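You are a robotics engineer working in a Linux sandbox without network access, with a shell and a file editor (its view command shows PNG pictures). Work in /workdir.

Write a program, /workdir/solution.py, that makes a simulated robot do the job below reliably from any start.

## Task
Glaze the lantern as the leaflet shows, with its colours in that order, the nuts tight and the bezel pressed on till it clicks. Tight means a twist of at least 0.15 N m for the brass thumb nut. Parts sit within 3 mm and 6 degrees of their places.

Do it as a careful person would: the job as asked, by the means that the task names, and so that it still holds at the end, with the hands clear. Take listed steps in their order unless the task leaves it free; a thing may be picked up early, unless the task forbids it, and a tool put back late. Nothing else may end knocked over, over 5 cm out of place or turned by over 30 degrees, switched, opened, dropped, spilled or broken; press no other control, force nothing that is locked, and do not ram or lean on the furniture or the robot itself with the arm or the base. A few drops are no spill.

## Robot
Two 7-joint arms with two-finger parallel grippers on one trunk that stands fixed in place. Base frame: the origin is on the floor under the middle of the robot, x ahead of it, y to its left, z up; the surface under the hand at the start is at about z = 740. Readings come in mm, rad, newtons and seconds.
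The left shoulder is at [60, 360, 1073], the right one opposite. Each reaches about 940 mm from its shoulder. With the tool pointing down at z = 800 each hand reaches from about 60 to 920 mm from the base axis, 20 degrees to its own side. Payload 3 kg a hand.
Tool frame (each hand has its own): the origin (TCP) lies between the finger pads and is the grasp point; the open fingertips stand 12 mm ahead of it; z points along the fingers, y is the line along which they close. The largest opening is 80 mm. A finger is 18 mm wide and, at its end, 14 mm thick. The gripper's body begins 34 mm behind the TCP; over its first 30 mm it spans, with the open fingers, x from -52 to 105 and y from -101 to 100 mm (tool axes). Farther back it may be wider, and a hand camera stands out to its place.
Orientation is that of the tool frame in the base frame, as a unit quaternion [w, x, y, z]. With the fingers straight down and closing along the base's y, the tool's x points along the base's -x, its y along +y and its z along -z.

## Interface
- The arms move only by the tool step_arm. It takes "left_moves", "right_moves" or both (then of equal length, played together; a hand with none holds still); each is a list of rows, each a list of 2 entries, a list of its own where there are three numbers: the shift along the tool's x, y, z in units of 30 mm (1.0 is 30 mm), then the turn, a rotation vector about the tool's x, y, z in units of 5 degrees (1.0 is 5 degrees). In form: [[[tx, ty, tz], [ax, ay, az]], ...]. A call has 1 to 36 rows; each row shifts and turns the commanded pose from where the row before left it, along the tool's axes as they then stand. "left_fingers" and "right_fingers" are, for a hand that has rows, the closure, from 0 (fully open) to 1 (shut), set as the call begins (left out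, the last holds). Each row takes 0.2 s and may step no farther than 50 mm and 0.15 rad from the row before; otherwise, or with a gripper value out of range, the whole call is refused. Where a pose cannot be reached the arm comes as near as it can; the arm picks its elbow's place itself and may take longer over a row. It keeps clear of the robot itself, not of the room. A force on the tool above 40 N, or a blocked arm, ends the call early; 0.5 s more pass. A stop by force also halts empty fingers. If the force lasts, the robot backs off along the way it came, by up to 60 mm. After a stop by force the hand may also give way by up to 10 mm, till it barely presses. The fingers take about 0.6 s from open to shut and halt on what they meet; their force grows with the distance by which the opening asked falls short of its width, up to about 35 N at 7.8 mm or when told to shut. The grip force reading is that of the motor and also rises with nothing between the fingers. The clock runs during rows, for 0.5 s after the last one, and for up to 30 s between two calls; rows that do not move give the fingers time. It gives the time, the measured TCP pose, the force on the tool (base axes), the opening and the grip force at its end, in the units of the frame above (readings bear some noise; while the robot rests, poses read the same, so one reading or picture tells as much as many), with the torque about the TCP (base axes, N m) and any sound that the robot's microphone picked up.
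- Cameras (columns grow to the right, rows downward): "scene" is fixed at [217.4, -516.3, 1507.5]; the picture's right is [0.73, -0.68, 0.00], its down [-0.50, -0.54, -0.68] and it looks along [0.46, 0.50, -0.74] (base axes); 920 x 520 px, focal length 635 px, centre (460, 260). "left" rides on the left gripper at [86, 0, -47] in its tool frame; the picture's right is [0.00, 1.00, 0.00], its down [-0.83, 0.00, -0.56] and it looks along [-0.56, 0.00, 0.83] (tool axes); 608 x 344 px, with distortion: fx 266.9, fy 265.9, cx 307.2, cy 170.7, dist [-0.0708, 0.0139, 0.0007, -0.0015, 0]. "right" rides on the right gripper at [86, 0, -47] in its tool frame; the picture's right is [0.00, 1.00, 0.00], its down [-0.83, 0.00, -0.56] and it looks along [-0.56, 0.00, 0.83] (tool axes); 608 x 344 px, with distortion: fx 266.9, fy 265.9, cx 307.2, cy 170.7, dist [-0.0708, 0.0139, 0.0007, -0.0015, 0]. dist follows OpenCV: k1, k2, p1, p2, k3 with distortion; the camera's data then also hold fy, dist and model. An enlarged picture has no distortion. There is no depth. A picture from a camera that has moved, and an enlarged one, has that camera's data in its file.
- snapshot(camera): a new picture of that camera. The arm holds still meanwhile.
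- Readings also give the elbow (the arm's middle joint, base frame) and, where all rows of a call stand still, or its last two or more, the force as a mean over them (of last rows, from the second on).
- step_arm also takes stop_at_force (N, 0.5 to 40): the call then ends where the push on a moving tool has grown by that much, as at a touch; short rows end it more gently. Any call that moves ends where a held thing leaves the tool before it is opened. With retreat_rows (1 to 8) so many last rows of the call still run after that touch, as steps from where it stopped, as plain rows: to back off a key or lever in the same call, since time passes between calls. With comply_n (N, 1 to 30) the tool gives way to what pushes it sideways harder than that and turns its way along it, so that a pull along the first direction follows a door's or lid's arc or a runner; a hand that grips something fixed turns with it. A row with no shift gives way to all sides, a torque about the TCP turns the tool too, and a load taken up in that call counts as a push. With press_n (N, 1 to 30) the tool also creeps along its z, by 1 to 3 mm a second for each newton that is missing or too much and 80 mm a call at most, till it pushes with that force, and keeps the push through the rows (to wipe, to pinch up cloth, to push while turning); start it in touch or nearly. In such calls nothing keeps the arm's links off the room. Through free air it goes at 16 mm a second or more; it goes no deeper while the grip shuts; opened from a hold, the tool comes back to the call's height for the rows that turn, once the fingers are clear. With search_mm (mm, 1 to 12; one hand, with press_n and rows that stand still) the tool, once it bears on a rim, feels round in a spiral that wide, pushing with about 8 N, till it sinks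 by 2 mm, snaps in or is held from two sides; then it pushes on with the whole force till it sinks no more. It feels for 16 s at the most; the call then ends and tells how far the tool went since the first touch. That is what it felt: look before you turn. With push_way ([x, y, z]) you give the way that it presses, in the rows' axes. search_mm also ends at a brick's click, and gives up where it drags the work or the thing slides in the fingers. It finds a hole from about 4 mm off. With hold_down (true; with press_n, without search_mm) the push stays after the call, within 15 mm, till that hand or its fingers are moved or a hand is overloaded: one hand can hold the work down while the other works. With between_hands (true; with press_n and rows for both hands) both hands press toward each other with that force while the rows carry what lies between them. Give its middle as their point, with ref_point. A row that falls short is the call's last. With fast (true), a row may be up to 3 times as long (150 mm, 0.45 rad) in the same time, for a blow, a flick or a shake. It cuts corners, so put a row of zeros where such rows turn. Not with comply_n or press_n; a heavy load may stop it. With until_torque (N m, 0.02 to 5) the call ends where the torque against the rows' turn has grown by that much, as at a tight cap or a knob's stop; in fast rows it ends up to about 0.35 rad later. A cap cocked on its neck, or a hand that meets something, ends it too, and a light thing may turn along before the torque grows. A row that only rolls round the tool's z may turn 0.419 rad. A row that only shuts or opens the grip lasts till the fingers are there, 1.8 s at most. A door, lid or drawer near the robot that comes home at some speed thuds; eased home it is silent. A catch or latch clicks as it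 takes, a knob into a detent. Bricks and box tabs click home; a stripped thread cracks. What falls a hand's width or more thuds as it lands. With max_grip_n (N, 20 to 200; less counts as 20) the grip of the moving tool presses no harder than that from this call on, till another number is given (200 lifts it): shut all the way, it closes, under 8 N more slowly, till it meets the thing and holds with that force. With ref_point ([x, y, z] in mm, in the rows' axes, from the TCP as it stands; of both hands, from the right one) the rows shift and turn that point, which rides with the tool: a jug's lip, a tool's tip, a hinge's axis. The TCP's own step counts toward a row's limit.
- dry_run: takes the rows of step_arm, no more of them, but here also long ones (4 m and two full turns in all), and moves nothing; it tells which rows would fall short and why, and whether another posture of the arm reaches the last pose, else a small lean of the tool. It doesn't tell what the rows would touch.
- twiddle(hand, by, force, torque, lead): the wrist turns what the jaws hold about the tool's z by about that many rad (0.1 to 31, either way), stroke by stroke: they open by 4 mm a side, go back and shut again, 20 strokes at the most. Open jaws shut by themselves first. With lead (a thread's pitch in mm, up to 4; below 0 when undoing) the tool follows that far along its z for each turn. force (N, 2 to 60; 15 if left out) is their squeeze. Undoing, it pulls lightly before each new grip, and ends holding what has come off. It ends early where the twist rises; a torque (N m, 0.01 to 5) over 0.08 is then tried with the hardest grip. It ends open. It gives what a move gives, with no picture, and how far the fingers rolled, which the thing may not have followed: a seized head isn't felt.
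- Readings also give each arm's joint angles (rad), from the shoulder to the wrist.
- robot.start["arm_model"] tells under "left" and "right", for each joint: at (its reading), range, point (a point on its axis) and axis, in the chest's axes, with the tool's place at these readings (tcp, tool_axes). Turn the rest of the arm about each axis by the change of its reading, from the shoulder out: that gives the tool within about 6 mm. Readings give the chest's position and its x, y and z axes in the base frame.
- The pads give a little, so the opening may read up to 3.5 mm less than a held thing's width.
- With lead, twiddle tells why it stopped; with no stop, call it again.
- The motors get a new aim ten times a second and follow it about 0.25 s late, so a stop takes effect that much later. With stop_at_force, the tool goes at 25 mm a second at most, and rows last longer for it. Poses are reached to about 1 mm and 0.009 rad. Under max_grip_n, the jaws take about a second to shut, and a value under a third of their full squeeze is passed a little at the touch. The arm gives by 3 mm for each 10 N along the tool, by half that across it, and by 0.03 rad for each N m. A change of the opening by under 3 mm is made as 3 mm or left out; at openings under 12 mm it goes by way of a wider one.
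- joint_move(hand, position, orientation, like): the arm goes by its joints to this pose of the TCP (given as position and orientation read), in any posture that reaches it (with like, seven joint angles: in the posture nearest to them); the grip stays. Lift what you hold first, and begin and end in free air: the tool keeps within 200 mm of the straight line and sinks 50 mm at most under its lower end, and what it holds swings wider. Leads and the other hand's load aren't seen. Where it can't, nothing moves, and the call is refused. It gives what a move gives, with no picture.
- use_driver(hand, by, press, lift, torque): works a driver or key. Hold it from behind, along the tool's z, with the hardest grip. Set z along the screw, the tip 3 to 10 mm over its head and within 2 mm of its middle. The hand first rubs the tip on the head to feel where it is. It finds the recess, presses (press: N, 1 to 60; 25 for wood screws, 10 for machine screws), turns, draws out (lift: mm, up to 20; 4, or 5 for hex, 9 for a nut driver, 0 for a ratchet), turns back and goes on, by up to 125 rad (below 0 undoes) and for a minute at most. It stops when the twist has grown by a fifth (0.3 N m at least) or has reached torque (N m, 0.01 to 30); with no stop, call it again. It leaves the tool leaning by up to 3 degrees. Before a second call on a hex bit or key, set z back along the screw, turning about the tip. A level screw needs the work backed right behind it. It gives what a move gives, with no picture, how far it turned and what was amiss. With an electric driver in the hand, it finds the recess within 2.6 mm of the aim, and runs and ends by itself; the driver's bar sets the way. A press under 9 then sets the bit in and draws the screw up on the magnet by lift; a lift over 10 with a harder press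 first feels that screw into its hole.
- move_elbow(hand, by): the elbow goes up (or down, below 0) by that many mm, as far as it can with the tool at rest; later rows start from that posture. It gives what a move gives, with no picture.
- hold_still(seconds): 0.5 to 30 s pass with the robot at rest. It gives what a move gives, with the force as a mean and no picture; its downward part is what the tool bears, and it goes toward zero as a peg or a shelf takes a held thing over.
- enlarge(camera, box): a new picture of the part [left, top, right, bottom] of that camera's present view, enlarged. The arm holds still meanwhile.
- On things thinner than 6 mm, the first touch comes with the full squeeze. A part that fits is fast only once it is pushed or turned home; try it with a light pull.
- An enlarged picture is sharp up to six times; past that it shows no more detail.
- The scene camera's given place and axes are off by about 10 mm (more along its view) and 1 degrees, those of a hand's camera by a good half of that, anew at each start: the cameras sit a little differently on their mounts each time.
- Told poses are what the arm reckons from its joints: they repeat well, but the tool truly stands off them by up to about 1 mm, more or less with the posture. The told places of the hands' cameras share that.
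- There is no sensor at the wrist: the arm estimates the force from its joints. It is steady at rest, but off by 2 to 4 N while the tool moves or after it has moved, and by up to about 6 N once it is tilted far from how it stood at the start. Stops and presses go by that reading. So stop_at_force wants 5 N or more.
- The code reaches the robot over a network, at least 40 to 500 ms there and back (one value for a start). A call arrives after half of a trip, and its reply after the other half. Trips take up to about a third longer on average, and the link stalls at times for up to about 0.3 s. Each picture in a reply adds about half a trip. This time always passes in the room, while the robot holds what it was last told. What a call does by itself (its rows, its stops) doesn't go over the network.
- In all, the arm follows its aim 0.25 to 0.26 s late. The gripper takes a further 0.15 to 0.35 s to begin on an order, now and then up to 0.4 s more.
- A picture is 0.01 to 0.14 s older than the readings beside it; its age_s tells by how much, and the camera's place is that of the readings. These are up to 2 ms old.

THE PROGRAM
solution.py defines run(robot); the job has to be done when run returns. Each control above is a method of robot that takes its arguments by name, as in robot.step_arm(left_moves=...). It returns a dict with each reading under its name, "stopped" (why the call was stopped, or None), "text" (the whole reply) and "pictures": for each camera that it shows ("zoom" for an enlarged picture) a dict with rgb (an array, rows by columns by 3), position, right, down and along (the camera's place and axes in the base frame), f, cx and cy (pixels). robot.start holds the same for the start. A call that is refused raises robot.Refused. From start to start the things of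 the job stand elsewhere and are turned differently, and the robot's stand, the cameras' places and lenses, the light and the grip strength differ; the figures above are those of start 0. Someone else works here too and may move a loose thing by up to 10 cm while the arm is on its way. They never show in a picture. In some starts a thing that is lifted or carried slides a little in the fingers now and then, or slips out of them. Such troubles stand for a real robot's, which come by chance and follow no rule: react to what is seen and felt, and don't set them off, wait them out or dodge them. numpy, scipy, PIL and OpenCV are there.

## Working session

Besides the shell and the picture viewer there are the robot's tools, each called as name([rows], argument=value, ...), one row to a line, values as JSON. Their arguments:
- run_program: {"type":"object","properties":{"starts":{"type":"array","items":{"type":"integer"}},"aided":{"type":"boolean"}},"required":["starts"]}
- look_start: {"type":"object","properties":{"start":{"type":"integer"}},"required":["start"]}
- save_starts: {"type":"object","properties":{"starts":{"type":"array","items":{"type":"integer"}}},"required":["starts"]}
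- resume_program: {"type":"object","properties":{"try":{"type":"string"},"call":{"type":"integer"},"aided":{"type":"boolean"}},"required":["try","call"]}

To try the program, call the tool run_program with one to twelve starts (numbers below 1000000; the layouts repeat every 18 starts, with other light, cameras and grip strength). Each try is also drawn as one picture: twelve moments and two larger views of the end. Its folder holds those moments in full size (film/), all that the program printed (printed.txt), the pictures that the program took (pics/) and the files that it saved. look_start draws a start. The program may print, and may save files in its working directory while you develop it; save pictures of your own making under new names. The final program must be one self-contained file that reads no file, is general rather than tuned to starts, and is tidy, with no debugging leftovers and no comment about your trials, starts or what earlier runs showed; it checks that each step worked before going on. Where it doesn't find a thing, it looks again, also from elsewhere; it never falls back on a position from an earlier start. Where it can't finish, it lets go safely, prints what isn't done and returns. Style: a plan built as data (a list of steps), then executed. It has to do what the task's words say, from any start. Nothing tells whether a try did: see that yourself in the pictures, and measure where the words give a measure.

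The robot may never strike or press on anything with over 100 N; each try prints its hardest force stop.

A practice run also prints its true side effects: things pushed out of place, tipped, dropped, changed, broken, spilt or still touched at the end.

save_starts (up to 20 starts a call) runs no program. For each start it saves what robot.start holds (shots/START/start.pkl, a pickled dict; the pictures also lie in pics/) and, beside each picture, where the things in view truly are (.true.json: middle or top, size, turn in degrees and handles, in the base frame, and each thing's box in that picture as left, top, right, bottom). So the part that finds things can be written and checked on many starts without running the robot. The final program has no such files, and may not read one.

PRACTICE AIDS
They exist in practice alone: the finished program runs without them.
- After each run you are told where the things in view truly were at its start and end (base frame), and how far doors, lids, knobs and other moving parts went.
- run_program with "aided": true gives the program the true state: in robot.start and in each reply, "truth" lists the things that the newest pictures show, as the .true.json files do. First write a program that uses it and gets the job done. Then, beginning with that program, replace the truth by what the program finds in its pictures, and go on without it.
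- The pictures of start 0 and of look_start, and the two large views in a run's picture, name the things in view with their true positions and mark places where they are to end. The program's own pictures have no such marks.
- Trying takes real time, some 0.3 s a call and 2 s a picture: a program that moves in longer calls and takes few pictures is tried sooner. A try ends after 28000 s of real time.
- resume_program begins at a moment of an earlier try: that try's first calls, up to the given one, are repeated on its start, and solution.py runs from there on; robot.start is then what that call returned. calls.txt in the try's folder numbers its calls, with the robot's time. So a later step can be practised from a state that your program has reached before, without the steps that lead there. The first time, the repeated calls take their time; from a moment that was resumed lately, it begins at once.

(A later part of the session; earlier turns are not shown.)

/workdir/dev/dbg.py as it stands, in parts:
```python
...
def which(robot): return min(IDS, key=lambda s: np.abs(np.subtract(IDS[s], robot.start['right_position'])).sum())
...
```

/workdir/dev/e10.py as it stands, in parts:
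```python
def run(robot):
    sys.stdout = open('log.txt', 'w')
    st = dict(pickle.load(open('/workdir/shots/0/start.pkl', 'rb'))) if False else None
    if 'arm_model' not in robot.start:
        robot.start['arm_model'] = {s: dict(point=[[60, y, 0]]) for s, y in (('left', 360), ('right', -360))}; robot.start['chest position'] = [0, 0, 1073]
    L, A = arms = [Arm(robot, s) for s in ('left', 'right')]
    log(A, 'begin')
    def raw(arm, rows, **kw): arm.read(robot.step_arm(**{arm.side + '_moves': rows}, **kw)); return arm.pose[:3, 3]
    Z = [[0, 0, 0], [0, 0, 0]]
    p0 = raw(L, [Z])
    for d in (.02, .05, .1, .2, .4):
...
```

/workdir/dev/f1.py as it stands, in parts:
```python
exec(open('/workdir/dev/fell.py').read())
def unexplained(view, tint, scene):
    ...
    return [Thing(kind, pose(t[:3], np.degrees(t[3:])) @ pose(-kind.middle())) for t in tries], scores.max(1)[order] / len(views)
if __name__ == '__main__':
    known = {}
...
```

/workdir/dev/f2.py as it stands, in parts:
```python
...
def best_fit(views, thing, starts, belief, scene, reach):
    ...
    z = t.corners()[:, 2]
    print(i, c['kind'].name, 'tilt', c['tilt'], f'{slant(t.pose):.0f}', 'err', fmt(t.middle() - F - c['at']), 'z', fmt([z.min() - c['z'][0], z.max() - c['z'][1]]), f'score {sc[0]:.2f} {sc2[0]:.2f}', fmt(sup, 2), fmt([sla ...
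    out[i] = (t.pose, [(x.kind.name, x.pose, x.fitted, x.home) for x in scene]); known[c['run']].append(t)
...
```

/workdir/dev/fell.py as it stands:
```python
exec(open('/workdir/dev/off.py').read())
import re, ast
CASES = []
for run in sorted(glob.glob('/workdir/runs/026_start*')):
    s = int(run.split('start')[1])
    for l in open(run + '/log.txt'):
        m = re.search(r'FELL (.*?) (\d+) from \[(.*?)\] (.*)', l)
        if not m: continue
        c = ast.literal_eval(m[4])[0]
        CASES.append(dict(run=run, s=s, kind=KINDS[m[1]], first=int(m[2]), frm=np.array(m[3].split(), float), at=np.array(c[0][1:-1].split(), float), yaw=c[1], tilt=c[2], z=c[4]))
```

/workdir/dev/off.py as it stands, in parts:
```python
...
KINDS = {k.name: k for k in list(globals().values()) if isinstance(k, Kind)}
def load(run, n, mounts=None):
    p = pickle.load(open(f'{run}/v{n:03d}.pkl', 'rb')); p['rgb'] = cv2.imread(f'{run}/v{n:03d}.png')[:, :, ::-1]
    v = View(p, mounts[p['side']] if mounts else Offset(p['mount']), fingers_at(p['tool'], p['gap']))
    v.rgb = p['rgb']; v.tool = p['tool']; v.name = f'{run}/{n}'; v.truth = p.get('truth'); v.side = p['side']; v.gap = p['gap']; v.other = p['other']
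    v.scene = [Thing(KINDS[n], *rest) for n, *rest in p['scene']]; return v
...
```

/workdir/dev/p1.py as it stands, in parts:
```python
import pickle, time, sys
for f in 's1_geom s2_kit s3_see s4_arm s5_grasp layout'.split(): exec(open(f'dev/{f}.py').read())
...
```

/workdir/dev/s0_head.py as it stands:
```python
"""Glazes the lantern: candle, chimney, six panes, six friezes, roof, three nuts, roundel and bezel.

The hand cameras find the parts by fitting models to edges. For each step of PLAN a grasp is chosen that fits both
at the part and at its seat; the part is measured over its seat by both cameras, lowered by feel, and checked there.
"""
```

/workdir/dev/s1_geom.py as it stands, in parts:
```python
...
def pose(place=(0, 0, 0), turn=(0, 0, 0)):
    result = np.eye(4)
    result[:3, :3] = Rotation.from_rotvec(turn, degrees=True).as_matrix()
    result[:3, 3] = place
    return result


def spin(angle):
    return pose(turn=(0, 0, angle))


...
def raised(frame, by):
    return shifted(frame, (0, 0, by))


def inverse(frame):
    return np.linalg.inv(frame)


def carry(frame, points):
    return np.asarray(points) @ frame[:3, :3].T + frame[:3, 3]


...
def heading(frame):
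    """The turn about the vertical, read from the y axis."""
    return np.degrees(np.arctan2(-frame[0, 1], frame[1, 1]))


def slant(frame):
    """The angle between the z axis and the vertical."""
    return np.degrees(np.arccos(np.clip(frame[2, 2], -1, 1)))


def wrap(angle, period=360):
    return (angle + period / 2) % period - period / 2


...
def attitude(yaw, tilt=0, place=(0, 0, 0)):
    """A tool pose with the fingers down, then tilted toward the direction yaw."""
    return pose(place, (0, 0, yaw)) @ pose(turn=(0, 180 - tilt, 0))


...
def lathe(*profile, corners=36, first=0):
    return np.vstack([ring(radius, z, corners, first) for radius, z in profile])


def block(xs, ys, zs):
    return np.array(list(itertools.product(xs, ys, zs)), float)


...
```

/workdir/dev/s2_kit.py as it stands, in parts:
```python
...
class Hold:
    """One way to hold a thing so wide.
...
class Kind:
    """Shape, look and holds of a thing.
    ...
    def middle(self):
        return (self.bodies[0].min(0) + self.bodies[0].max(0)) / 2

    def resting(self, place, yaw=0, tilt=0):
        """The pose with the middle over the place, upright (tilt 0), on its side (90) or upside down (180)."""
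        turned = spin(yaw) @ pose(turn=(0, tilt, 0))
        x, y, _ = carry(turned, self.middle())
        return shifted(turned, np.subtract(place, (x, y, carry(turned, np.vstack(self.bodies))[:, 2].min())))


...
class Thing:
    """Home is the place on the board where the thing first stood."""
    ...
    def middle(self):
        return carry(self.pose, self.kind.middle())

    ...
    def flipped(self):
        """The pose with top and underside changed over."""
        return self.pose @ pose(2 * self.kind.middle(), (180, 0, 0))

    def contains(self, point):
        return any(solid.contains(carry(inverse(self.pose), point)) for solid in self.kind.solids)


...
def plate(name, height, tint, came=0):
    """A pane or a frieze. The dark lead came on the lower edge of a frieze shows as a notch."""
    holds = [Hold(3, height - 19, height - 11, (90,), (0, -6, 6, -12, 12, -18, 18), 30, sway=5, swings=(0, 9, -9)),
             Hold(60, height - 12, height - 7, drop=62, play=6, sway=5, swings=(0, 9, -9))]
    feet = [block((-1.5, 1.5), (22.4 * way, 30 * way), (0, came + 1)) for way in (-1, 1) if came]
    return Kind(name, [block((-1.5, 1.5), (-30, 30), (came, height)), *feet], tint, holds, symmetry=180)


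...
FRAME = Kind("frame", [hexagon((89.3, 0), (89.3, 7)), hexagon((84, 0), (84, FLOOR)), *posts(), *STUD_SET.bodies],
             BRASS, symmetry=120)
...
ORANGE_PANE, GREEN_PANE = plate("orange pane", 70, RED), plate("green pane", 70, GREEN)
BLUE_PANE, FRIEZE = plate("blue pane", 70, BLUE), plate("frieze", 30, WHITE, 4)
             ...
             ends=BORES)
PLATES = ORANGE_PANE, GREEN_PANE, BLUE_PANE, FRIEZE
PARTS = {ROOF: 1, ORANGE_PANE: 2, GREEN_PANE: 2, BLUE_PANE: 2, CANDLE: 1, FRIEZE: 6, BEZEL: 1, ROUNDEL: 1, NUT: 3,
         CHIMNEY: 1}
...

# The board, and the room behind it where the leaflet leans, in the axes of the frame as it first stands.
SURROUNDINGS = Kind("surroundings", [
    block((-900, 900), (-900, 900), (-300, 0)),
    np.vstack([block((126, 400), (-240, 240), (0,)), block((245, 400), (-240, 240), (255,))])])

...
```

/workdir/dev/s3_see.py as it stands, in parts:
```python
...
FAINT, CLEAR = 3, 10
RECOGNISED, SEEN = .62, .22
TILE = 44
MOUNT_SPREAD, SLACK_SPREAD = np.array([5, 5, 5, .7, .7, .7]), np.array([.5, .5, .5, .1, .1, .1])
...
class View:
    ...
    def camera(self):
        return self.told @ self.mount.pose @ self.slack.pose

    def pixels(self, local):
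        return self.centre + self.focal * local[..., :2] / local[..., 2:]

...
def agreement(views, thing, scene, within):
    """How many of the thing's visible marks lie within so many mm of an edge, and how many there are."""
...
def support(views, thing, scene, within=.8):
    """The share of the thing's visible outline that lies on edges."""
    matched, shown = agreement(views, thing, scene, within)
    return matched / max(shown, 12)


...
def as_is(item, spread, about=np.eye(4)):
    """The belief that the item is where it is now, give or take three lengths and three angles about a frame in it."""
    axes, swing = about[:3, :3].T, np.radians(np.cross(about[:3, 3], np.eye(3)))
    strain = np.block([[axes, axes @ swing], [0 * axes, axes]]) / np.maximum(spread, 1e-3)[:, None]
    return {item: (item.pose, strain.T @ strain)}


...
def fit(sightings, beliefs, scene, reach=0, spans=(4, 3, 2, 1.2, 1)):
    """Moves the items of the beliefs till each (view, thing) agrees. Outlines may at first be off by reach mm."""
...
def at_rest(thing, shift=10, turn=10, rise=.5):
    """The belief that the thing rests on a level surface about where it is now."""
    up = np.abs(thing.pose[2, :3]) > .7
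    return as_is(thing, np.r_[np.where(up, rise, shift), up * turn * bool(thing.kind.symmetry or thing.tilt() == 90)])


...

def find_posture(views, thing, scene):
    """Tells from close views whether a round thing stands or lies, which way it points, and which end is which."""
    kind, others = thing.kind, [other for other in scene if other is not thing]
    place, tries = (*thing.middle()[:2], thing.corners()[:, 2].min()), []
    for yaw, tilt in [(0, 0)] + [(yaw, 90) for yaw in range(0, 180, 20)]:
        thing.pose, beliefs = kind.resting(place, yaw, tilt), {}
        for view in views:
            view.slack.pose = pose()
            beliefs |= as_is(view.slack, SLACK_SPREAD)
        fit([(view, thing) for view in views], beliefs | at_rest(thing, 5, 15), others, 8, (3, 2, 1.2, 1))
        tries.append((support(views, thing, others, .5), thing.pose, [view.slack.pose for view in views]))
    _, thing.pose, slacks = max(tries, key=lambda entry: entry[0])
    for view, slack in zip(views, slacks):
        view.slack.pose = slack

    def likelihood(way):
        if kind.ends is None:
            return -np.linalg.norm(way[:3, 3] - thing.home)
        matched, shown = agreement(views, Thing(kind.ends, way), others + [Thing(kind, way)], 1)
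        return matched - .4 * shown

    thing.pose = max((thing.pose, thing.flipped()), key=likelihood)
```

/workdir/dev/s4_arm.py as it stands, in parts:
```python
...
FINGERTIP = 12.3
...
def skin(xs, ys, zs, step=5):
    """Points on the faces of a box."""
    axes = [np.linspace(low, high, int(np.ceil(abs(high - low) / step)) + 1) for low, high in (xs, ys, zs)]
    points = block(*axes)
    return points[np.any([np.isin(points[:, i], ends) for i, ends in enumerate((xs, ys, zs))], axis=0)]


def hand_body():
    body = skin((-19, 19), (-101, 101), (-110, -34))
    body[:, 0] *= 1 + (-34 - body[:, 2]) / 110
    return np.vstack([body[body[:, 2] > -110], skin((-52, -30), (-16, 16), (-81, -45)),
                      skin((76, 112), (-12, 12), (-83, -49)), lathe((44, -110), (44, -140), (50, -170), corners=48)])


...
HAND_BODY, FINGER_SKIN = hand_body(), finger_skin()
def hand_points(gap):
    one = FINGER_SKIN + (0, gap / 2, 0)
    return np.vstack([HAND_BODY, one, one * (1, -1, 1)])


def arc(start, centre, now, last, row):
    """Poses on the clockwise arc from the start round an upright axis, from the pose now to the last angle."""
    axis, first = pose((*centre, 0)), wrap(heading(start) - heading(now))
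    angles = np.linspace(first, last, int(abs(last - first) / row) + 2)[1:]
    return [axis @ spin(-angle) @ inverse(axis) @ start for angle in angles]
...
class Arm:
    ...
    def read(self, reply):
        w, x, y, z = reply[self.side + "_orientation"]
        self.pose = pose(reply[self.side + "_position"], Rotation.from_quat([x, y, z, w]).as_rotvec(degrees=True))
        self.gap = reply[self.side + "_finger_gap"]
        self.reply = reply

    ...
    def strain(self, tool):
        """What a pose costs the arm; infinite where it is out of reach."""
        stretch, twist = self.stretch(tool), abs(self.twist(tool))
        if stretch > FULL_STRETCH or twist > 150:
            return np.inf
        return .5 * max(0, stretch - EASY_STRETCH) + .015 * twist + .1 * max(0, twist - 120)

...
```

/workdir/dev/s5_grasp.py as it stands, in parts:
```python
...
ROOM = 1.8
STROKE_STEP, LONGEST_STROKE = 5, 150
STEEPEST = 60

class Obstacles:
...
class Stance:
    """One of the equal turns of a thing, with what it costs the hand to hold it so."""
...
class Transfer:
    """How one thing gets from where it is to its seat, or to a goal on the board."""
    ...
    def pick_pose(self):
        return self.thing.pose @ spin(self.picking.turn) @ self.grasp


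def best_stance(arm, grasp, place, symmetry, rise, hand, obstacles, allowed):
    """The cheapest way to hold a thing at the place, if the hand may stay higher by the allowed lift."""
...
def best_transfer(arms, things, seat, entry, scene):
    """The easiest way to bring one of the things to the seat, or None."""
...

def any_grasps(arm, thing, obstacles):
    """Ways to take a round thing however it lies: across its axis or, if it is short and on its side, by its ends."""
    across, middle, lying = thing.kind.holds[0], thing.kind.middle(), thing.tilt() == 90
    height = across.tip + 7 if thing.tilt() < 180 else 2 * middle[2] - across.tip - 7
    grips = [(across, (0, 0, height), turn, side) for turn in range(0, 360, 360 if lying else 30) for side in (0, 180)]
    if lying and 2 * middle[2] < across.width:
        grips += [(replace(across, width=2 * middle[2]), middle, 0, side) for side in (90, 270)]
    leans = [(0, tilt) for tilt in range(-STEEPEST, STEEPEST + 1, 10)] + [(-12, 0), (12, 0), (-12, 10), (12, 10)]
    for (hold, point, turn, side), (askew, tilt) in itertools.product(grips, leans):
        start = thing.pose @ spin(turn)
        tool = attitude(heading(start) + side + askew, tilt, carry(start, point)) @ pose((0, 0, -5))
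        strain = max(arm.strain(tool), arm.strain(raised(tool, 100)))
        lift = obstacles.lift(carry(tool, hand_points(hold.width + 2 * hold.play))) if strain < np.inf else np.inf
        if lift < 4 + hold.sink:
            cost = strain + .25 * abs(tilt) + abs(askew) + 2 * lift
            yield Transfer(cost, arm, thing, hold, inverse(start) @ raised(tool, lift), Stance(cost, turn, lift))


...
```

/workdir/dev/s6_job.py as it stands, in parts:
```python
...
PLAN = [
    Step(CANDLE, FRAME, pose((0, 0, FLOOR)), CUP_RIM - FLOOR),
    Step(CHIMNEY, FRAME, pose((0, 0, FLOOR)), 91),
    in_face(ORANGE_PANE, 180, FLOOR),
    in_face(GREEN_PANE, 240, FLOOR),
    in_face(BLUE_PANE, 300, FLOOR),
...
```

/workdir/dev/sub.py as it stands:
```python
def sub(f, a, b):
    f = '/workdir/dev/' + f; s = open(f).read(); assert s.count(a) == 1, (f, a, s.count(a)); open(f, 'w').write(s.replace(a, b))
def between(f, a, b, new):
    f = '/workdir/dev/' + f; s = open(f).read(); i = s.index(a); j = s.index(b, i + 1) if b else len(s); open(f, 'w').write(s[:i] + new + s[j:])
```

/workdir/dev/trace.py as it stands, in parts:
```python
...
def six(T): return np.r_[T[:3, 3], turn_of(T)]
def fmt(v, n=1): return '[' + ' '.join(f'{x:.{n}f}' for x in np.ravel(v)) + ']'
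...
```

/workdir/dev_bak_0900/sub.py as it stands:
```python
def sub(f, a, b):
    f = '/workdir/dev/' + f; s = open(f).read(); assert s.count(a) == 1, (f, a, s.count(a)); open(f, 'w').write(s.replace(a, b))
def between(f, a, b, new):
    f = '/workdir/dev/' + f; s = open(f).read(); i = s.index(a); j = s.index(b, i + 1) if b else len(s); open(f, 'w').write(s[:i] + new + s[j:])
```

```bash
cd /workdir; cat > /tmp/e.py <<'EOF'
exec(open('/workdir/dev/sub.py').read())
# ---- kit
sub('s2_kit.py', '''             Hold(60, height - 12, height - 7, drop=62, play=6, sway=5, swings=(0, 9, -9))]''',
'''             Hold(60, height - 12, height - 7, drop=height - 2, play=6, sway=5, swings=(0, 9, -9))]''')
sub('s2_kit.py', '''# The board, and the room behind it where the leaflet leans, in the axes of the frame as it first stands.
SURROUNDINGS = Kind("surroundings", [
    block((-900, 900), (-900, 900), (-300, 0)),
    np.vstack([block((126, 400), (-240, 240), (0,)), block((245, 400), (-240, 240), (255,))])])''',
'''# The table, the board, and the room behind it where the leaflet leans, in the axes of the frame as it first stands.
SURROUNDINGS = Kind("surroundings", [
    block((-900, 900), (-900, 900), (-300, -20)), block((-196, 130), (-346, 346), (-20, 0)),
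    np.vstack([block((126, 400), (-240, 240), (0,)), block((245, 400), (-240, 240), (255,))])])''')
# ---- seeing
between('s3_see.py', 'def find_posture(', None, '''def best_fit(views, thing, starts, belief, scene, reach, spans):
    """Fits the thing and the slack of the views from each of the starts, and keeps what agrees best."""
    tries = []
    for thing.pose in starts:
        beliefs = belief(thing)
        for view in views:
            view.slack.pose = pose()
            beliefs |= as_is(view.slack, SLACK_SPREAD)
        fit([(view, thing) for view in views], beliefs, scene, reach, spans)
        tries.append((support(views, thing, scene, .5), thing.pose, [view.slack.pose for view in views]))
    _, thing.pose, slacks = max(tries, key=lambda entry: entry[0])
    for view, slack in zip(views, slacks):
        view.slack.pose = slack


def find_posture(views, thing, scene):
    """Tells from close views whether a round thing stands or lies, which way it points, and which end is which."""
    kind, others = thing.kind, [other for other in scene if other is not thing]
    place = (*thing.middle()[:2], thing.corners()[:, 2].min())
    starts = [kind.resting(place)] + [kind.resting(place, yaw, 90) for yaw in range(0, 180, 20)]
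    best_fit(views, thing, starts, lambda each: at_rest(each, 5, 15), others, 8, (3, 2, 1.2, 1))

    def likelihood(way):
        if kind.ends is None:
            return -np.linalg.norm(way[:3, 3] - thing.home)
        matched, shown = agreement(views, Thing(kind.ends, way), others + [Thing(kind, way)], 1)
        return matched - .4 * shown

    thing.pose = max((thing.pose, thing.flipped()), key=likelihood)


def unexplained(view, tint, scene):
    """The picture in the tint, with no value at its border and where a known thing is."""
    shade = np.pad(view.image[1:-1, 1:-1] @ np.float32(tint), 1, constant_values=np.nan)
    for thing in view.fingers + [each for each in scene if each.kind in PARTS or each.kind is FRAME]:
        for corners in thing.kind.bodies:
            local = carry(inverse(view.camera()) @ thing.pose, corners)
            if local[:, 2].min() > 15:
                cv2.fillConvexPoly(shade, cv2.convexHull(view.pixels(local).astype(np.int32)), np.nan)
    return shade


def sweep(views, kind, site, reach, scene):
    """Guesses, the likeliest first, at a plate that lies in any way near the site. They are bred from random ones."""
    shades, random = [unexplained(view, kind.tint, scene) for view in views], np.random.default_rng(0)
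    rim = np.vstack([block((0,), (-1, 1), (-.6, 0, .6)), block((0,), (-.6, 0, .6), (-1, 1))])
    edge, outward = rim * np.ptp(kind.bodies[0], axis=0) / 2, np.trunc(rim)

    def standing_out(tries, step):
        probes = np.vstack([edge + step * outward, edge - step * outward, .4 * edge])
        points = probes @ Rotation.from_rotvec(tries[:, 3:], degrees=True).inv().as_matrix() + tries[:, None, :3]
        scores = []
        for view, shade in zip(views, shades):
            x, y = np.clip(view.pixels(carry(inverse(view.camera()), points)), 0, view.size - 1).astype(int).T
            outer, *inner = np.split(shade[y, x], 3)
            scores.append(np.nan_to_num(np.tanh((np.minimum(*inner) - outer) / (3 * CLEAR))).mean(0))
        return np.mean(scores, 0)

    tries = np.c_[site + random.uniform(-1, 1, (SWEEP, 3)) * reach, Rotation.random(SWEEP, random).as_rotvec(True)]
    tries = tries[np.argsort(-standing_out(tries, 7))[:150]]
    for spread in np.geomspace(9, 1, 12):
        broods = tries[:, None] + random.normal(size=(len(tries), 40, 6)) * spread * (1, 1, 1, 2.3, 2.3, 2.3)
        broods[:, 0] = tries
        scores = standing_out(broods.reshape(-1, 6), 2 + spread / 2).reshape(len(tries), -1)
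        kept = np.argsort(-scores.max(1))[:int(.85 * len(tries))]
        tries, best = broods[kept, scores.argmax(1)[kept]], scores.max(1)[kept]
    return [Thing(kind, pose(each[:3], each[3:]) @ pose(-kind.middle())) for each in tries[best > STANDS_OUT]]


def find_lie(views, thing, scene):
    """Measures from close views how a plate lies; tells whether it is there at all."""
    kind = thing.kind
    starts = [way for each in sweep(views, kind, thing.middle(), 15, scene)[::9] for way in (each.pose, each.flipped())]
    if not starts:
        return False
    best_fit(views, thing, starts, lambda each: as_is(each, (4, 4, 4, 8, 8, 8), pose(kind.middle())), scene, 0,
             (4, 3, 2, 1.2, 1))
    thing.pose = min(thing.ways_up(), key=slant)
    return support(views, thing, scene) > 2 * SEEN
''')
sub('s3_see.py', '''RECOGNISED, SEEN = .62, .22
TILE = 44''', '''RECOGNISED, STANDS_OUT, SEEN = .62, .3, .22
TILE, SWEEP = 44, 120000''')
sub('s2_kit.py', '''    def contains(self, point):
        return any(''', '''    def ways_up(self):
        """The poses that look like this one, but for turns about the z axis."""
        return [self.pose, self.flipped()] if self.kind in PANES else [self.pose]

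    def contains(self, point):
        return any(''')
sub('s2_kit.py', '''PLATES = ORANGE_PANE, GREEN_PANE, BLUE_PANE, FRIEZE
''', '''PANES = ORANGE_PANE, GREEN_PANE, BLUE_PANE
PLATES = *PANES, FRIEZE
''')
# ---- arm
sub('s4_arm.py', '''    return np.vstack([body[body[:, 2] > -110], skin((-52, -30), (-16, 16), (-81, -45)),
                      skin((76, 112), (-12, 12), (-83, -49)), lathe((44, -110), (44, -140), (50, -170), corners=48)])''',
'''    wrist = lathe((44, -110), (44, -140), (100, -160), (143, -207), corners=60)
    return np.vstack([body[body[:, 2] > -110], skin((-52, -30), (-16, 16), (-81, -45)),
                      skin((76, 112), (-12, 12), (-83, -49)), wrist])''')
EOF
python3 /tmp/e.py; sed -i 's/^import pickle, time, sys$/import pickle, time, sys; exec(open("dev\/s0_head.py").read())/' dev/p1.py; head -12 dev/s1_geom.py | tail -3
A='[(0,0),(0,-50),(0,-100)]'; B='[(0,-150),(0,50),(16,31)]'
(python3 dev/p1.py "$A" "steps(180,(0,60,300,120,240,180))" 14 > /tmp/n0.txt & python3 dev/p1.py "$B" "steps(180,(0,60,300,120,240,180))" 14 > /tmp/n1.txt; wait); cat /tmp/n0.txt /tmp/n1.txt > /tmp/new.txt
mkdir -p /tmp/old; rm -rf /tmp/old/*; cp -r dev_bak_0900 /tmp/old/dev; cp dev/p1.py /tmp/old/dev/; ln -s /workdir/shots /tmp/old/shots; cd /tmp/old
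(python3 dev/p1.py "$A" "steps(180,(0,60,300,120,240,180))" 14 > /tmp/n0.txt & python3 dev/p1.py "$B" "steps(180,(0,60,300,120,240,180))" 14 > /tmp/n1.txt; wait); cat /tmp/n0.txt /tmp/n1.txt > /tmp/old.txt; diff /tmp/old.txt /tmp/new.txt; grep -c . /tmp/new.txt; tail -22 /tmp/new.txt
```

```text
class Trouble(Exception):
8c8
< time 7
---
> time 14
15c15
< time 7
---
> time 10
22c22
< time 8
---
> time 7
28c28
< time 6
---
> time 8
32c32
< frieze    -0 r c 18 w 3 tilt  30 from [-165. -305.] yaw   90->  90 str 477 711 drop 0.0 stroke 0 g [-0. -2. 24.]
---
> frieze    -0 r c 18 w 3 tilt  35 from [-165. -305.] yaw   90->  90 str 482 708 drop 0.0 stroke 0 g [-0. -3. 24.]
37c37
< time 6
---
> time 11
41c41
< frieze    -0 r c 61 w60 tilt  20 from [-165. -305.] yaw   -0->  -0 str 423 689 drop 27.0 stroke 0 g [-1.  0. 31.]
---
> frieze    -0 r c 60 w 3 tilt  45 from [-100. -305.] yaw   90->  90 str 578 712 drop 14.3 stroke 0 g [ -0. -17.  26.]
46
nut       -0 r c 26 w22 tilt   0 from [-150.    0.] yaw   30->  15 str 491 578 drop 0.0 stroke 90 g [-0.  0. 14.]
nut       -0 r c 24 w22 tilt   0 from [-150.   55.] yaw  120-> 135 str 504 624 drop 0.0 stroke 90 g [-0.  0. 14.]
roundel   -0 r c 15 w45 tilt   0 from [-20. 200.] yaw   75->  60 str 673 633 drop 7.5 stroke 0 g [-0.  0.  9.]
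time 8
===== (0, 50)
orange    -0 l c129 w60 tilt  40 from [-100.  305.] yaw   -0->  -0 str 438 690 drop 58.4 stroke 0 g [-4.  0. 71.]
green p   60 l c 19 w 3 tilt  10 from [-165.  305.] yaw  -90-> -30 str 465 707 drop 2.7 stroke 0 g [ 0.  6. 63.]
frieze    -0 r c 18 w 3 tilt  35 from [-165. -305.] yaw   90->  90 str 482 708 drop 0.0 stroke 0 g [-0. -3. 24.]
nut       -0 r c 41 w22 tilt  20 from [-150.  -55.] yaw   75->  70 str 500 710 drop 0.0 stroke 90 g [-1.  0. 16.]
nut       -0 l c 24 w22 tilt   0 from [-150.   55.] yaw  -60->  15 str 582 662 drop 0.0 stroke 90 g [-0.  0. 14.]
nut       -0 r c 24 w22 tilt   0 from [-150.    0.] yaw   30-> 135 str 560 662 drop 0.0 stroke 90 g [-0.  0. 14.]
roundel   -0 l c 21 w45 tilt  15 from [-20. 200.] yaw  -60-> -60 str 605 688 drop 8.3 stroke 0 g [-1.  0. 10.]
time 11
===== (16, 31)
orange    -0 r c133 w60 tilt  45 from [-100.  305.] yaw   -0->  -0 str 695 646 drop 58.9 stroke 0 g [-5.  0. 70.]
green p   60 l c 36 w 3 tilt  20 from [-165.  305.] yaw  -90-> -30 str 479 694 drop 14.7 stroke 0 g [-0. -1. 64.]
frieze    -0 r c 60 w 3 tilt  45 from [-100. -305.] yaw   90->  90 str 578 712 drop 14.3 stroke 0 g [ -0. -17.  26.]
nut       -0 r c 46 w22 tilt  20 from [-150.  -55.] yaw   60->  60 str 498 711 drop 0.0 stroke 75 g [-1.  0. 16.]
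nut       -0 l c 24 w22 tilt   0 from [-150.   55.] yaw  -60->  15 str 606 686 drop 0.0 stroke 90 g [-0.  0. 14.]
nut       -0 r c 24 w22 tilt   0 from [-150.    0.] yaw   30-> 135 str 565 672 drop 0.0 stroke 90 g [-0.  0. 14.]
roundel   -0 l c 24 w45 tilt  20 from [-20. 200.] yaw  -60-> -45 str 615 691 drop 9.4 stroke 0 g [-1.  0. 10.]
time 9
```

```bash
cd /workdir; cat > /tmp/e.py <<'EOF'
exec(open('/workdir/dev/sub.py').read())
sub('s4_arm.py', '''    wrist = lathe((44, -110), (44, -140), (100, -160), (143, -207), corners=60)
    return np.vstack([body[body[:, 2] > -110], skin((-52, -30), (-16, 16), (-81, -45)),
                      skin((76, 112), (-12, 12), (-83, -49)), wrist])''', '''    return np.vstack([body[body[:, 2] > -110], skin((-52, -30), (-16, 16), (-81, -45)),
                      skin((76, 112), (-12, 12), (-83, -49)), lathe((44, -110), (44, -140), (50, -170), corners=48)])''')
sub('s4_arm.py', '''    return np.vstack([HAND_BODY, one, one * (1, -1, 1)])
''', '''    return np.vstack([HAND_BODY, one, one * (1, -1, 1)])


def arm_points(gap):
    """The hand and the room that the wrist may take up behind it, which matters where the hand is steeply tilted."""
    return np.vstack([hand_points(gap), lathe((100, -160), (143, -207), corners=60)])
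''')
between('s5_grasp.py', 'def any_grasps(', None, '''def round_grasps(thing):
    """Grasps across the axis of a round thing or, if it is short and on its side, by its ends."""
    across, middle, lying = thing.kind.holds[0], thing.kind.middle(), thing.tilt() == 90
    height = across.tip + 7 if thing.tilt() < 180 else 2 * middle[2] - across.tip - 7
    grips = [(across, (0, 0, height), turn, side) for turn in range(0, 360, 360 if lying else 30) for side in (0, 180)]
    if lying and 2 * middle[2] < across.width:
        grips += [(replace(across, width=2 * middle[2]), middle, 0, side) for side in (90, 270)]
    leans = [(0, tilt) for tilt in range(-STEEPEST, STEEPEST + 1, 10)] + [(-12, 0), (12, 0), (-12, 10), (12, 10)]
    for (hold, point, turn, side), (askew, tilt) in itertools.product(grips, leans):
        start = thing.pose @ spin(turn)
        tool = attitude(heading(start) + side + askew, tilt, carry(start, point)) @ pose((0, 0, -5))
        yield abs(askew), hold, turn, tool


def edge_grasps(thing):
    """Grasps by two opposite edges of a plate, near a third one, with a corner of the pads reaching across it."""
    _, width, height = np.ptp(np.vstack(thing.kind.bodies), axis=0)
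    for end, turn, tilt, inset in itertools.product(range(0, 360, 90), (0, 180), range(-90, 91, 5), (-4, 2, 8, 20)):
        across, along = (height, width) if end % 180 else (width, height)
        hold, way = replace(thing.kind.holds[1], width=across, play=min(6, (79 - across) / 2), sink=3), np.sign(tilt)
        start = thing.pose @ spin(turn) @ pose((0, 0, height / 2), (end, 0, 0))
        yield 0, hold, turn, start @ attitude(0, tilt, (5 * way, 0, along / 2 - inset)) @ pose((9 * way, 0, -FINGERTIP))


def bite(thing, tool):
    """How many square mm of a plate's edge lie on a finger's pad."""
    _, width, height = np.ptp(np.vstack(thing.kind.bodies), axis=0)
    grasp, levels = inverse(tool) @ thing.pose, (-1, 0, 1)
    lengthwise = abs(grasp[1, 2]) > .7
    edge = block(levels, np.arange(width) - width / 2, (0,)) if lengthwise else block(levels, (0,), np.arange(height))
    x, _, z = carry(grasp, edge).T
    return np.sum((np.abs(x) < 9) & (np.abs(z) < FINGERTIP))


def any_grasps(arm, thing, obstacles):
    """Ways to take a thing however it lies. Where the fingers would meet something, they stay a little higher."""
    for cost, hold, turn, tool in (edge_grasps if thing.kind in PLATES else round_grasps)(thing):
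        if tool_tilt(tool) > STEEPEST + 1:
            continue
        cost += max(arm.strain(tool), arm.strain(raised(tool, 100))) + .25 * tool_tilt(tool)
        lift = obstacles.lift(carry(tool, arm_points(hold.width + 2 * hold.play))) if cost < np.inf else np.inf
        if lift > 4.5 + hold.sink:
            continue
        if thing.kind in PLATES:
            area = bite(thing, raised(tool, lift - ROOM))
            cost += 400 / area if area >= LEAST_BITE else np.inf
        else:
            cost += 2 * lift
        if cost < np.inf:
            grasp = inverse(thing.pose @ spin(turn)) @ raised(tool, lift)
            yield Transfer(cost, arm, thing, hold, grasp, Stance(cost, turn, lift))


def ways_in(arms, thing, obstacles, seat, entry):
    """Transfers that bring a plate from however it lies straight to its seat; the easiest first."""
    ways = []
    for arm in arms:
        for way in any_grasps(arm, thing, obstacles):
            if tool_tilt(way.grasp) < 90 and abs(way.grasp[2, 1]) < .1:
                hand = arm_points(way.hold.width + way.hold.release)
                placing = best_stance(arm, way.grasp, seat, 180, entry + 20, hand, obstacles, way.hold.drop)
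                ways += [replace(way, cost=way.cost + placing.cost, placing=placing)] if placing.cost < np.inf else []
    return iter(sorted(ways, key=lambda each: each.cost))


def ways_to(arms, thing, goals, obstacles):
    """Transfers that set a thing down at one of the goals, each a cost and a pose; the easiest first."""
    ways = []
    for arm in arms:
        for way, (cost, goal) in itertools.product(any_grasps(arm, thing, obstacles), goals):
            tool = goal @ way.grasp
            if tool_tilt(tool) < STEEPEST + 1 and abs(tool[2, 1]) < .1:
                cost += way.cost + max(arm.strain(tool), arm.strain(raised(tool, 100))) + .25 * tool_tilt(tool)
                ways += [replace(way, cost=cost, goal=goal)] if cost < np.inf else []
    for way in sorted(ways, key=lambda each: each.cost):
        hand = carry(way.goal @ way.grasp, arm_points(way.hold.width + way.hold.release))
        lift = obstacles.lift(np.vstack([hand, carry(raised(way.goal, 2), thing.kind.bodies[0])]))
        if lift < 4 + way.hold.sink:
            yield replace(way, goal=raised(way.goal, lift))


def ways_home(arms, thing, obstacles):
    """Transfers that set a round thing down at its home, a quarter turn nearer to upright.

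    The thing may be let go while it still leans, as long as it is well short of tipping back.
    """
    tilt = max(thing.tilt() - 90, 0)
    width, _, height = np.ptp(thing.kind.bodies[0], axis=0)
    tipping = np.degrees(np.arctan2(height, width) if tilt else np.arctan2(width, height))
    leans = range(0, int(.6 * tipping), 10) if thing.tilt() else [0]
    goals = [(.3 * lean, thing.kind.resting(thing.home, yaw, tilt + lean))
             for lean in leans for yaw in range(0, 360, 30)]
    return ways_to(arms, thing, goals, obstacles)


def ways_aside(arms, thing, obstacles, spots, ways_on):
    """Transfers that lay a toppled thing at one of the spots in such a way that there is a way on from there."""
    goals = []
    for spot, yaw in itertools.product(spots, range(0, 360, 60)):
        laid = replace(thing, pose=thing.kind.resting(spot, yaw, 90))
        onward = obstacles.lift(laid.corners() + (0, 0, 2)) == 0 and next(ways_on(arms, laid, obstacles), None)
        goals += [(onward.cost, laid.pose)] if onward else []
    return ways_to(arms, thing, goals, obstacles)
''')
sub('s5_grasp.py', 'STEEPEST = 60', 'STEEPEST, LEAST_BITE = 60, 7')
sub('s1_geom.py', '''def wrap(angle''', '''def tool_tilt(tool):
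    """The angle between the fingers and straight down."""
    return 180 - slant(tool)


def wrap(angle''')
EOF
python3 /tmp/e.py; cat > dev/f3.py <<'EOF'
exec(open('/workdir/dev/fell.py').read())
from functools import partial
class Rob: start = pickle.load(open('/workdir/shots/0/start.pkl', 'rb'))
arms = [Arm(Rob, s) for s in ('left', 'right')]
D = {**pickle.load(open('/tmp/fell0.pkl', 'rb')), **pickle.load(open('/tmp/fell1.pkl', 'rb'))}
def scene_for(i):
    c = CASES[i]; p, sc = D[i]; scene = [Thing(KINDS[n], *r) for n, *r in sc]; F = scene[0].pose; t = Thing(c['kind'], p)
    n0 = len(load(c['run'], c['first']).scene); scene = scene[:n0]
    last = {ORANGE_PANE: 5, GREEN_PANE: 6, BLUE_PANE: 7, FRIEZE: 13}[t.kind]
    for s in PLAN[:last]:
        loose = [x for x in scene if x.kind is s.kind and not x.fitted]
        if loose: scene.remove(loose[0])
        scene.append(Thing(s.kind, F @ s.seat, True))
    scene = [x for x in scene if x.fitted or x.kind is not t.kind]
    return t, scene, F @ PLAN[last].seat, PLAN[last].entry
def tl(t): return np.degrees(np.arctan2(-t[2, 0], -t[2, 2]))
def show(w, seat):
    pk = w.pick_pose(); end = w.goal @ w.grasp if w.goal is not None else seat @ spin(w.placing.turn) @ w.grasp
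    return f'{w.arm.side[0]} c{w.cost:.0f} w{w.hold.width:.0f} bite {bite(w.thing, raised(pk, -ROOM))} lift {w.picking.lift:.1f} pick y{heading(pk):.0f} t{tl(pk):.0f} -> y{heading(end):.0f} t{tl(end):.0f} ' + (f'drop {w.placing.lift:.0f}' if w.placing else 'to ' + fmt(w.goal[:3, 3] - seat[:3, 3], 0))
if __name__ == '__main__':
  for i, c in enumerate(CASES):
    if i % 2 != int(sys.argv[1]) or len(sys.argv) > 2 and str(i) not in sys.argv[2:]: continue
    t, scene, seat, entry = scene_for(i); t0 = time.time()
    b = slant(t.pose) < 45 and best_transfer(arms, [t], seat, entry, scene + [t])
    if b: continue
    obst = Obstacles(scene); on = partial(ways_in, seat=seat, entry=entry)
    ws = [w for p in t.ways_up() for w in on(arms, replace(t, pose=p), obst)]
    if not ws:
        n = sum(1 for a in arms for _ in any_grasps(a, t, obst))
        ws = list(itertools.islice(ways_aside(arms, t, obst, carry(scene[1].pose, block((-50, 25), (-290, -220, -150, 150, 220, 290), (0,))), on), 5)) if n else []
    print(i, t.kind.name, c['tilt'], 'L', c['s'] % 18, len(ws), ws and show(min(ws, key=lambda w: w.cost), seat), f'{time.time() - t0:.1f}s', flush=True)
EOF
(python3 dev/f3.py 0 > /tmp/f0.txt & python3 dev/f3.py 1 > /tmp/f1.txt; wait); sort -n /tmp/f0.txt /tmp/f1.txt
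```

```text
0 blue pane 71 L 0 51 l c127 w60 bite 37 lift 0.0 pick y-0 t-1 -> y-60 t70 drop 57 2.3s
1 orange pane 116 L 0 16 r c137 w60 bite 41 lift 0.0 pick y-161 t3 -> y180 t-60 drop 60 2.1s
2 green pane 107 L 0 1 l c235 w70 bite 7 lift 7.1 pick y-165 t0 -> y90 t-5 to [-45 238 -8] 17.2s
6 blue pane 85 L 2 0 [] 17.8s
7 orange pane 72 L 2 60 r c131 w60 bite 30 lift 0.0 pick y1 t7 -> y-180 t-65 drop 57 2.1s
12 blue pane 71 L 3 116 l c127 w60 bite 37 lift 0.0 pick y180 t-1 -> y-60 t70 drop 57 2.0s
13 orange pane 90 L 3 5 l c177 w70 bite 54 lift 3.9 pick y-7 t-15 -> y-90 t0 to [0 290 -11] 18.7s
15 frieze 113 L 3 7 r c74 w60 bite 33 lift 6.1 pick y2 t23 -> y180 t-90 drop 27 0.8s
16 frieze 87 L 3 7 r c90 w60 bite 13 lift 7.2 pick y103 t-3 -> y180 t-90 drop 28 1.5s
18 blue pane 71 L 5 117 l c127 w60 bite 37 lift 0.0 pick y180 t-1 -> y-60 t70 drop 57 2.3s
20 green pane 71 L 5 25 r c131 w60 bite 27 lift 0.0 pick y180 t-26 -> y60 t45 drop 54 2.4s
25 orange pane 90 L 8 5 l c194 w70 bite 40 lift 0.7 pick y-3 t55 -> y150 t-25 to [-16 321 -7] 19.7s
26 green pane 113 L 8 9 r c135 w60 bite 24 lift 3.3 pick y-8 t-21 -> y60 t45 drop 56 1.7s
28 frieze 90 L 8 5 r c79 w30 bite 54 lift 1.8 pick y87 t-12 -> y-30 t0 to [21 305 -79] 32.2s
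30 blue pane 90 L 10 80 l c136 w60 bite 23 lift 2.3 pick y-140 t-35 -> y-60 t55 drop 54 5.2s
34 frieze 90 L 10 9 r c68 w60 bite 30 lift 0.0 pick y-176 t-4 -> y-180 t-90 drop 24 1.2s
35 frieze 90 L 10 7 r c65 w60 bite 30 lift 0.0 pick y-0 t-4 -> y-180 t-90 drop 24 1.0s
36 blue pane 90 L 11 2 l c143 w60 bite 20 lift 5.8 pick y166 t-5 -> y-60 t85 drop 60 2.4s
37 orange pane 81 L 11 6 l c143 w60 bite 33 lift 0.7 pick y166 t11 -> y180 t-70 drop 60 2.6s
39 frieze 93 L 11 55 r c66 w60 bite 30 lift 5.0 pick y-2 t3 -> y180 t-90 drop 25 1.8s
41 frieze 93 L 11 0 [] 4.3s
42 blue pane 72 L 12 27 l c127 w60 bite 37 lift 0.0 pick y-0 t-2 -> y-60 t70 drop 57 2.3s
43 orange pane 75 L 12 48 l c132 w60 bite 27 lift 0.0 pick y-26 t-29 -> y0 t45 drop 54 3.4s
44 green pane 90 L 12 0 [] 22.2s
46 frieze 116 L 12 4 l c87 w60 bite 22 lift 3.9 pick y-180 t-57 -> y0 t60 drop 26 0.8s
```

```bash
cd /workdir; sed -i 's/if tool_tilt(way.grasp) < 90 and abs(way.grasp\[2, 1\]) < .1:/if tool_tilt(way.grasp) < 81 and abs(way.grasp[2, 1]) < .1:/' dev/s5_grasp.py; cat > /tmp/a.py <<'EOF'
__name__='x'; exec(open('/workdir/dev/f3.py').read())
for i in map(int, sys.argv[1:]):
    t, scene, seat, entry = scene_for(i); obst = Obstacles(scene); print('case', i, t.kind.name, 'L', CASES[i]['s'] % 18, fmt(scene[0].pose[:3,3], 0))
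    for spot in block((-50, 25), (-290, -150, 150, 220, 290), (0,)):
        row = []
        for yaw in range(0, 360, 60):
            laid = replace(t, pose=t.kind.resting(carry(scene[1].pose, spot), yaw, 90))
            if obst.lift(laid.corners() + (0, 0, 2)) > 0: row.append('x'); continue
            w = next(ways_in(arms, laid, obst, seat, entry), None); row.append(show(w, seat).replace('w60 ', '').replace('pick ', '').replace('lift 5.3 ', '') if w else '-')
        print(spot[:2], ' | '.join(row), flush=True)
EOF
(python3 /tmp/a.py 44 13 > /tmp/f0.txt & python3 /tmp/a.py 6 41 > /tmp/f1.txt; wait); cat /tmp/f0.txt /tmp/f1.txt
```

```text
case 44 green pane L 12 [770 -50 761]
[ -50. -290.] x | x | x | x | x | x
[ -50. -150.] - | x | - | - | x | -
[-50. 150.] x | - | x | x | - | x
[-50. 220.] x | - | x | x | - | x
[-50. 290.] - | x | - | - | x | -
[  25. -290.] x | x | x | x | x | x
[  25. -150.] x | x | x | x | x | x
[ 25. 150.] x | x | - | x | x | -
[ 25. 220.] x | x | x | x | x | x
[ 25. 290.] - | - | - | - | - | -
case 13 orange pane L 3 [771 -150 760]
[ -50. -290.] x | x | x | x | x | x
[ -50. -150.] - | x | - | r c168 bite 10 lift 5.6 y-0 t25 -> y180 t-65 drop 59 | x | -
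[-50. 150.] x | - | x | x | - | x
[-50. 220.] x | - | x | x | - | x
[-50. 290.] - | x | - | r c159 bite 13 y-0 t25 -> y180 t-65 drop 59 | x | -
[  25. -290.] x | x | x | x | x | x
[  25. -150.] x | x | x | x | x | x
[ 25. 150.] x | x | - | x | x | -
[ 25. 220.] x | x | x | x | x | x
[ 25. 290.] - | - | - | r c164 bite 8 y180 t-45 -> y-0 t45 drop 49 | - | -
case 6 blue pane L 2 [770 -150 760]
[ -50. -290.] x | x | x | x | x | x
[ -50. -150.] x | x | - | x | x | r c146 bite 27 y120 t10 -> y120 t-80 drop 63
[-50. 150.] x | l c145 bite 13 y60 t-25 -> y-60 t65 drop 52 | x | x | - | x
[-50. 220.] x | - | x | x | - | x
[-50. 290.] l c145 bite 18 y-0 t-15 -> y-60 t75 drop 59 | x | - | l c145 bite 18 y180 t-15 -> y-60 t75 drop 59 | x | l c144 bite 18 y-60 t-15 -> y-60 t75 drop 59
[  25. -290.] x | x | x | x | x | x
[  25. -150.] x | x | x | x | x | x
[ 25. 150.] x | x | - | x | x | -
[ 25. 220.] x | x | x | x | x | x
[ 25. 290.] - | l c150 bite 27 y60 t-10 -> y-60 t80 drop 63 | - | l c143 bite 13 y180 t-25 -> y-60 t65 drop 52 | l c142 bite 13 y-120 t-25 -> y-60 t65 drop 52 | -
case 41 frieze L 11 [770 -51 759]
[ -50. -290.] x | x | x | x | x | x
[ -50. -150.] - | r c85 bite 14 y60 t-20 -> y-0 t70 drop 25 | - | r c84 bite 13 y180 t-25 -> y-0 t65 drop 22 | - | -
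[-50. 150.] - | - | - | x | - | x
[-50. 220.] x | x | x | x | x | x
[-50. 290.] l c83 bite 13 y-0 t-25 -> y-0 t65 drop 22 | l c84 bite 13 y-120 t25 -> y180 t-65 drop 22 | - | l c84 bite 13 y-0 t25 -> y180 t-65 drop 22 | l c83 bite 13 y-120 t-25 -> y-0 t65 drop 22 | -
[  25. -290.] x | x | x | x | x | x
[  25. -150.] x | x | x | x | x | x
[ 25. 150.] - | - | x | x | x | x
[ 25. 220.] - | x | x | l c84 bite 13 y-0 t25 -> y180 t-65 drop 22 | - | x
[ 25. 290.] l c96 bite 14 y-0 t-10 -> y-0 t80 drop 27 | l c88 bite 14 y-120 t20 -> y180 t-70 drop 25 | l c83 bite 13 y-60 t25 -> y180 t-65 drop 22 | l c85 bite 13 y180 t-25 -> y-0 t65 drop 22 | l c83 bite 13 y-120 t-25 -> y-0 t65 drop 22 | l c87 bite 14 y-60 t-10 -> y-0 t80 drop 27
```

```bash
cd /workdir; cat > /tmp/a.py <<'EOF'
__name__='x'; exec(open('/workdir/dev/f3.py').read())
for i in map(int, sys.argv[1:]):
    t, scene, seat, entry = scene_for(i); obst = Obstacles(scene); print('case', i, t.kind.name, fmt(six(t.pose) - np.r_[scene[0].pose[:3,3],0,0,0], 0), fmt(t.corners() - scene[0].pose[:3,3], 0))
    for a in arms:
        for w in sorted(any_grasps(a, t, obst), key=lambda w: w.cost)[:5]:
            pk = w.pick_pose(); print(f'{w.arm.side[0]} c{w.cost:.0f} w{w.hold.width:.0f} bite {bite(w.thing, raised(pk, -ROOM))} lift {w.picking.lift:.1f} pick y{heading(pk):.0f} t{tl(pk):.0f}', fmt(six(w.grasp), 0))
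EOF
python3 /tmp/a.py 6 44 41 2 36
```

```text
case 6 blue pane [-78 162 12 18 83 16] [-79 134 2 -9 131 8 -78 189 25 -9 186 31 -78 135 -1 -9 132 5 -78 190 22 -8 187 28]
l c9 w70 bite 54 lift 0.5 pick y-92 t-2 [10 -24 35 59 -84 -84]
l c10 w70 bite 55 lift 1.6 pick y-92 t-7 [11 -23 35 62 -80 -80]
l c10 w70 bite 48 lift 0.3 pick y-92 t3 [10 -25 35 56 -87 -87]
l c11 w70 bite 43 lift 2.2 pick y-92 t-2 [12 -19 35 59 -84 -84]
l c11 w70 bite 53 lift 3.1 pick y-92 t-12 [12 -22 35 64 -77 -77]
r c9 w70 bite 54 lift 0.5 pick y88 t2 [-10 24 35 -59 84 -84]
r c10 w70 bite 55 lift 1.6 pick y88 t7 [-11 23 35 -62 80 -80]
r c10 w70 bite 48 lift 0.3 pick y88 t-3 [-10 25 35 -56 87 -87]
r c11 w70 bite 43 lift 2.2 pick y88 t2 [-12 19 35 -59 84 -84]
r c11 w70 bite 53 lift 3.1 pick y88 t12 [-12 22 35 -64 77 -77]
case 44 green pane [-91 125 1 0 90 0] [-91 95 2 -21 95 3 -91 155 2 -21 155 3 -91 95 -1 -21 95 -0 -91 155 -1 -21 155 -0]
l c12 w70 bite 36 lift 6.1 pick y-90 t-0 [-13 -1 35 69 69 69]
l c12 w70 bite 36 lift 6.1 pick y-90 t-0 [13 -1 35 69 -69 -69]
l c16 w70 bite 27 lift 6.0 pick y-90 t5 [14 -2 35 67 -73 -73]
l c17 w70 bite 26 lift 6.1 pick y-90 t-5 [-14 -2 35 67 73 73]
l c29 w70 bite 15 lift 6.0 pick y-90 t10 [15 -3 35 64 -77 -77]
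r c45 w60 bite 10 lift 6.1 pick y0 t15 [15 -0 14 110 -0 -143]
r c45 w60 bite 10 lift 6.1 pick y-180 t-15 [-15 0 14 110 0 143]
r c63 w60 bite 7 lift 6.1 pick y0 t20 [16 -0 12 103 -0 -147]
r c64 w60 bite 7 lift 6.1 pick y-180 t-20 [-16 0 12 103 0 147]
case 41 frieze [-78 -32 3 0 -93 1] [-82 -62 2 -108 -63 0 -83 -2 1 -109 -3 -0 -82 -62 5 -108 -63 3 -83 -2 4 -109 -3 3 -78 -55 2 -83 -55 2 -78 -62 2 -83 -62 2 -78 -55 5 -83 -55 5 -78 -62 5 -83 -62 5 -78 -10 2 -83 -10 1 -79 -2 2 -84 -2 1 -79 -10 5 -84 -10 4 -79 -2 5 -84 -2 4]
case 2 green pane [-129 407 -18 45 65 -68] [-158 400 -14 -140 336 7 -100 415 -19 -82 350 1 -158 400 -17 -140 335 4 -100 414 -22 -82 349 -1]
l c12 w60 bite 54 lift 2.9 pick y-76 t17 [10 0 30 127 -0 -127]
l c13 w60 bite 55 lift 2.9 pick y-76 t22 [11 0 29 122 -0 -133]
l c15 w60 bite 54 lift 2.9 pick y-76 t27 [11 0 28 116 -0 -138]
l c16 w60 bite 36 lift 6.4 pick y-76 t17 [13 1 19 127 -0 -127]
l c17 w60 bite 47 lift 2.9 pick y-76 t32 [12 0 26 110 -0 -143]
case 36 blue pane [-70 158 1 120 -14 120] [-63 187 -0 5 170 -0 -77 129 -0 -9 112 -0 -63 187 3 5 170 3 -77 129 3 -9 112 3]
l c8 w70 bite 54 lift 5.8 pick y-104 t0 [13 -13 35 69 -69 -69]
l c8 w70 bite 54 lift 5.8 pick y-104 t0 [13 -19 35 69 -69 -69]
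l c10 w70 bite 45 lift 5.8 pick y-104 t0 [13 -25 35 69 -69 -69]
l c10 w60 bite 45 lift 5.8 pick y-14 t0 [13 0 5 127 -0 -127]
l c12 w60 bite 45 lift 5.8 pick y166 t-0 [-13 -0 5 127 0 127]
r c26 w60 bite 22 lift 5.8 pick y166 t-5 [-14 -0 4 122 0 133]
r c27 w60 bite 22 lift 5.8 pick y-14 t5 [14 0 4 122 -0 -133]
r c44 w60 bite 10 lift 5.8 pick y166 t-10 [-14 -0 3 116 0 138]
r c44 w60 bite 10 lift 5.8 pick y-14 t10 [14 0 3 116 -0 -138]
r c71 w60 bite 7 lift 5.8 pick y166 t-50 [-16 -0 -2 62 0 169]
```

```bash
cd /workdir; python3 - <<'EOF'
exec(open('/workdir/dev/sub.py').read())
sub('s5_grasp.py', 'area = bite(thing, raised(tool, lift - ROOM))', 'area = bite(thing, raised(tool, lift - .8 * hold.sink))')
sub('s5_grasp.py', 'STEEPEST, LEAST_BITE = 60, 7', 'STEEPEST, LEAST_BITE = 60, 8')
EOF
cat > /tmp/a.py <<'EOF'
__name__='x'; exec(open('/workdir/dev/f3.py').read())
t, scene, seat, entry = scene_for(6); obst = Obstacles(scene)
w = sorted(any_grasps(arms[0], t, obst), key=lambda w: w.cost)[0]
for spot, yaw in (((-50, 290, 0), 0), ((-50, 290, 0), 180), ((25, 290, 0), 60), ((25, 290, 0), 240)):
    g = t.kind.resting(carry(scene[1].pose, spot), yaw, 90); tool = g @ w.grasp
    print(tool_tilt(tool), tool[2, 1], arms[0].strain(tool), obst.lift(carry(tool, arm_points(78))), w.picking.turn)
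print({(w.picking.turn, round(tool_tilt(g @ w.grasp) / 90)) for w in any_grasps(arms[0], t, obst)})
EOF
python3 /tmp/a.py
```

```text
160.0 2.3684041378118643e-16 inf 276.2079019306293 180
160.0 2.3684041378118643e-16 inf 265.034577045756 180
160.0 2.3684041378118643e-16 inf 411.2717069860922 180
159.99999999999997 2.368404137811864e-16 inf 267.29865304251257 180
{(180, 1), (180, 2)}
```

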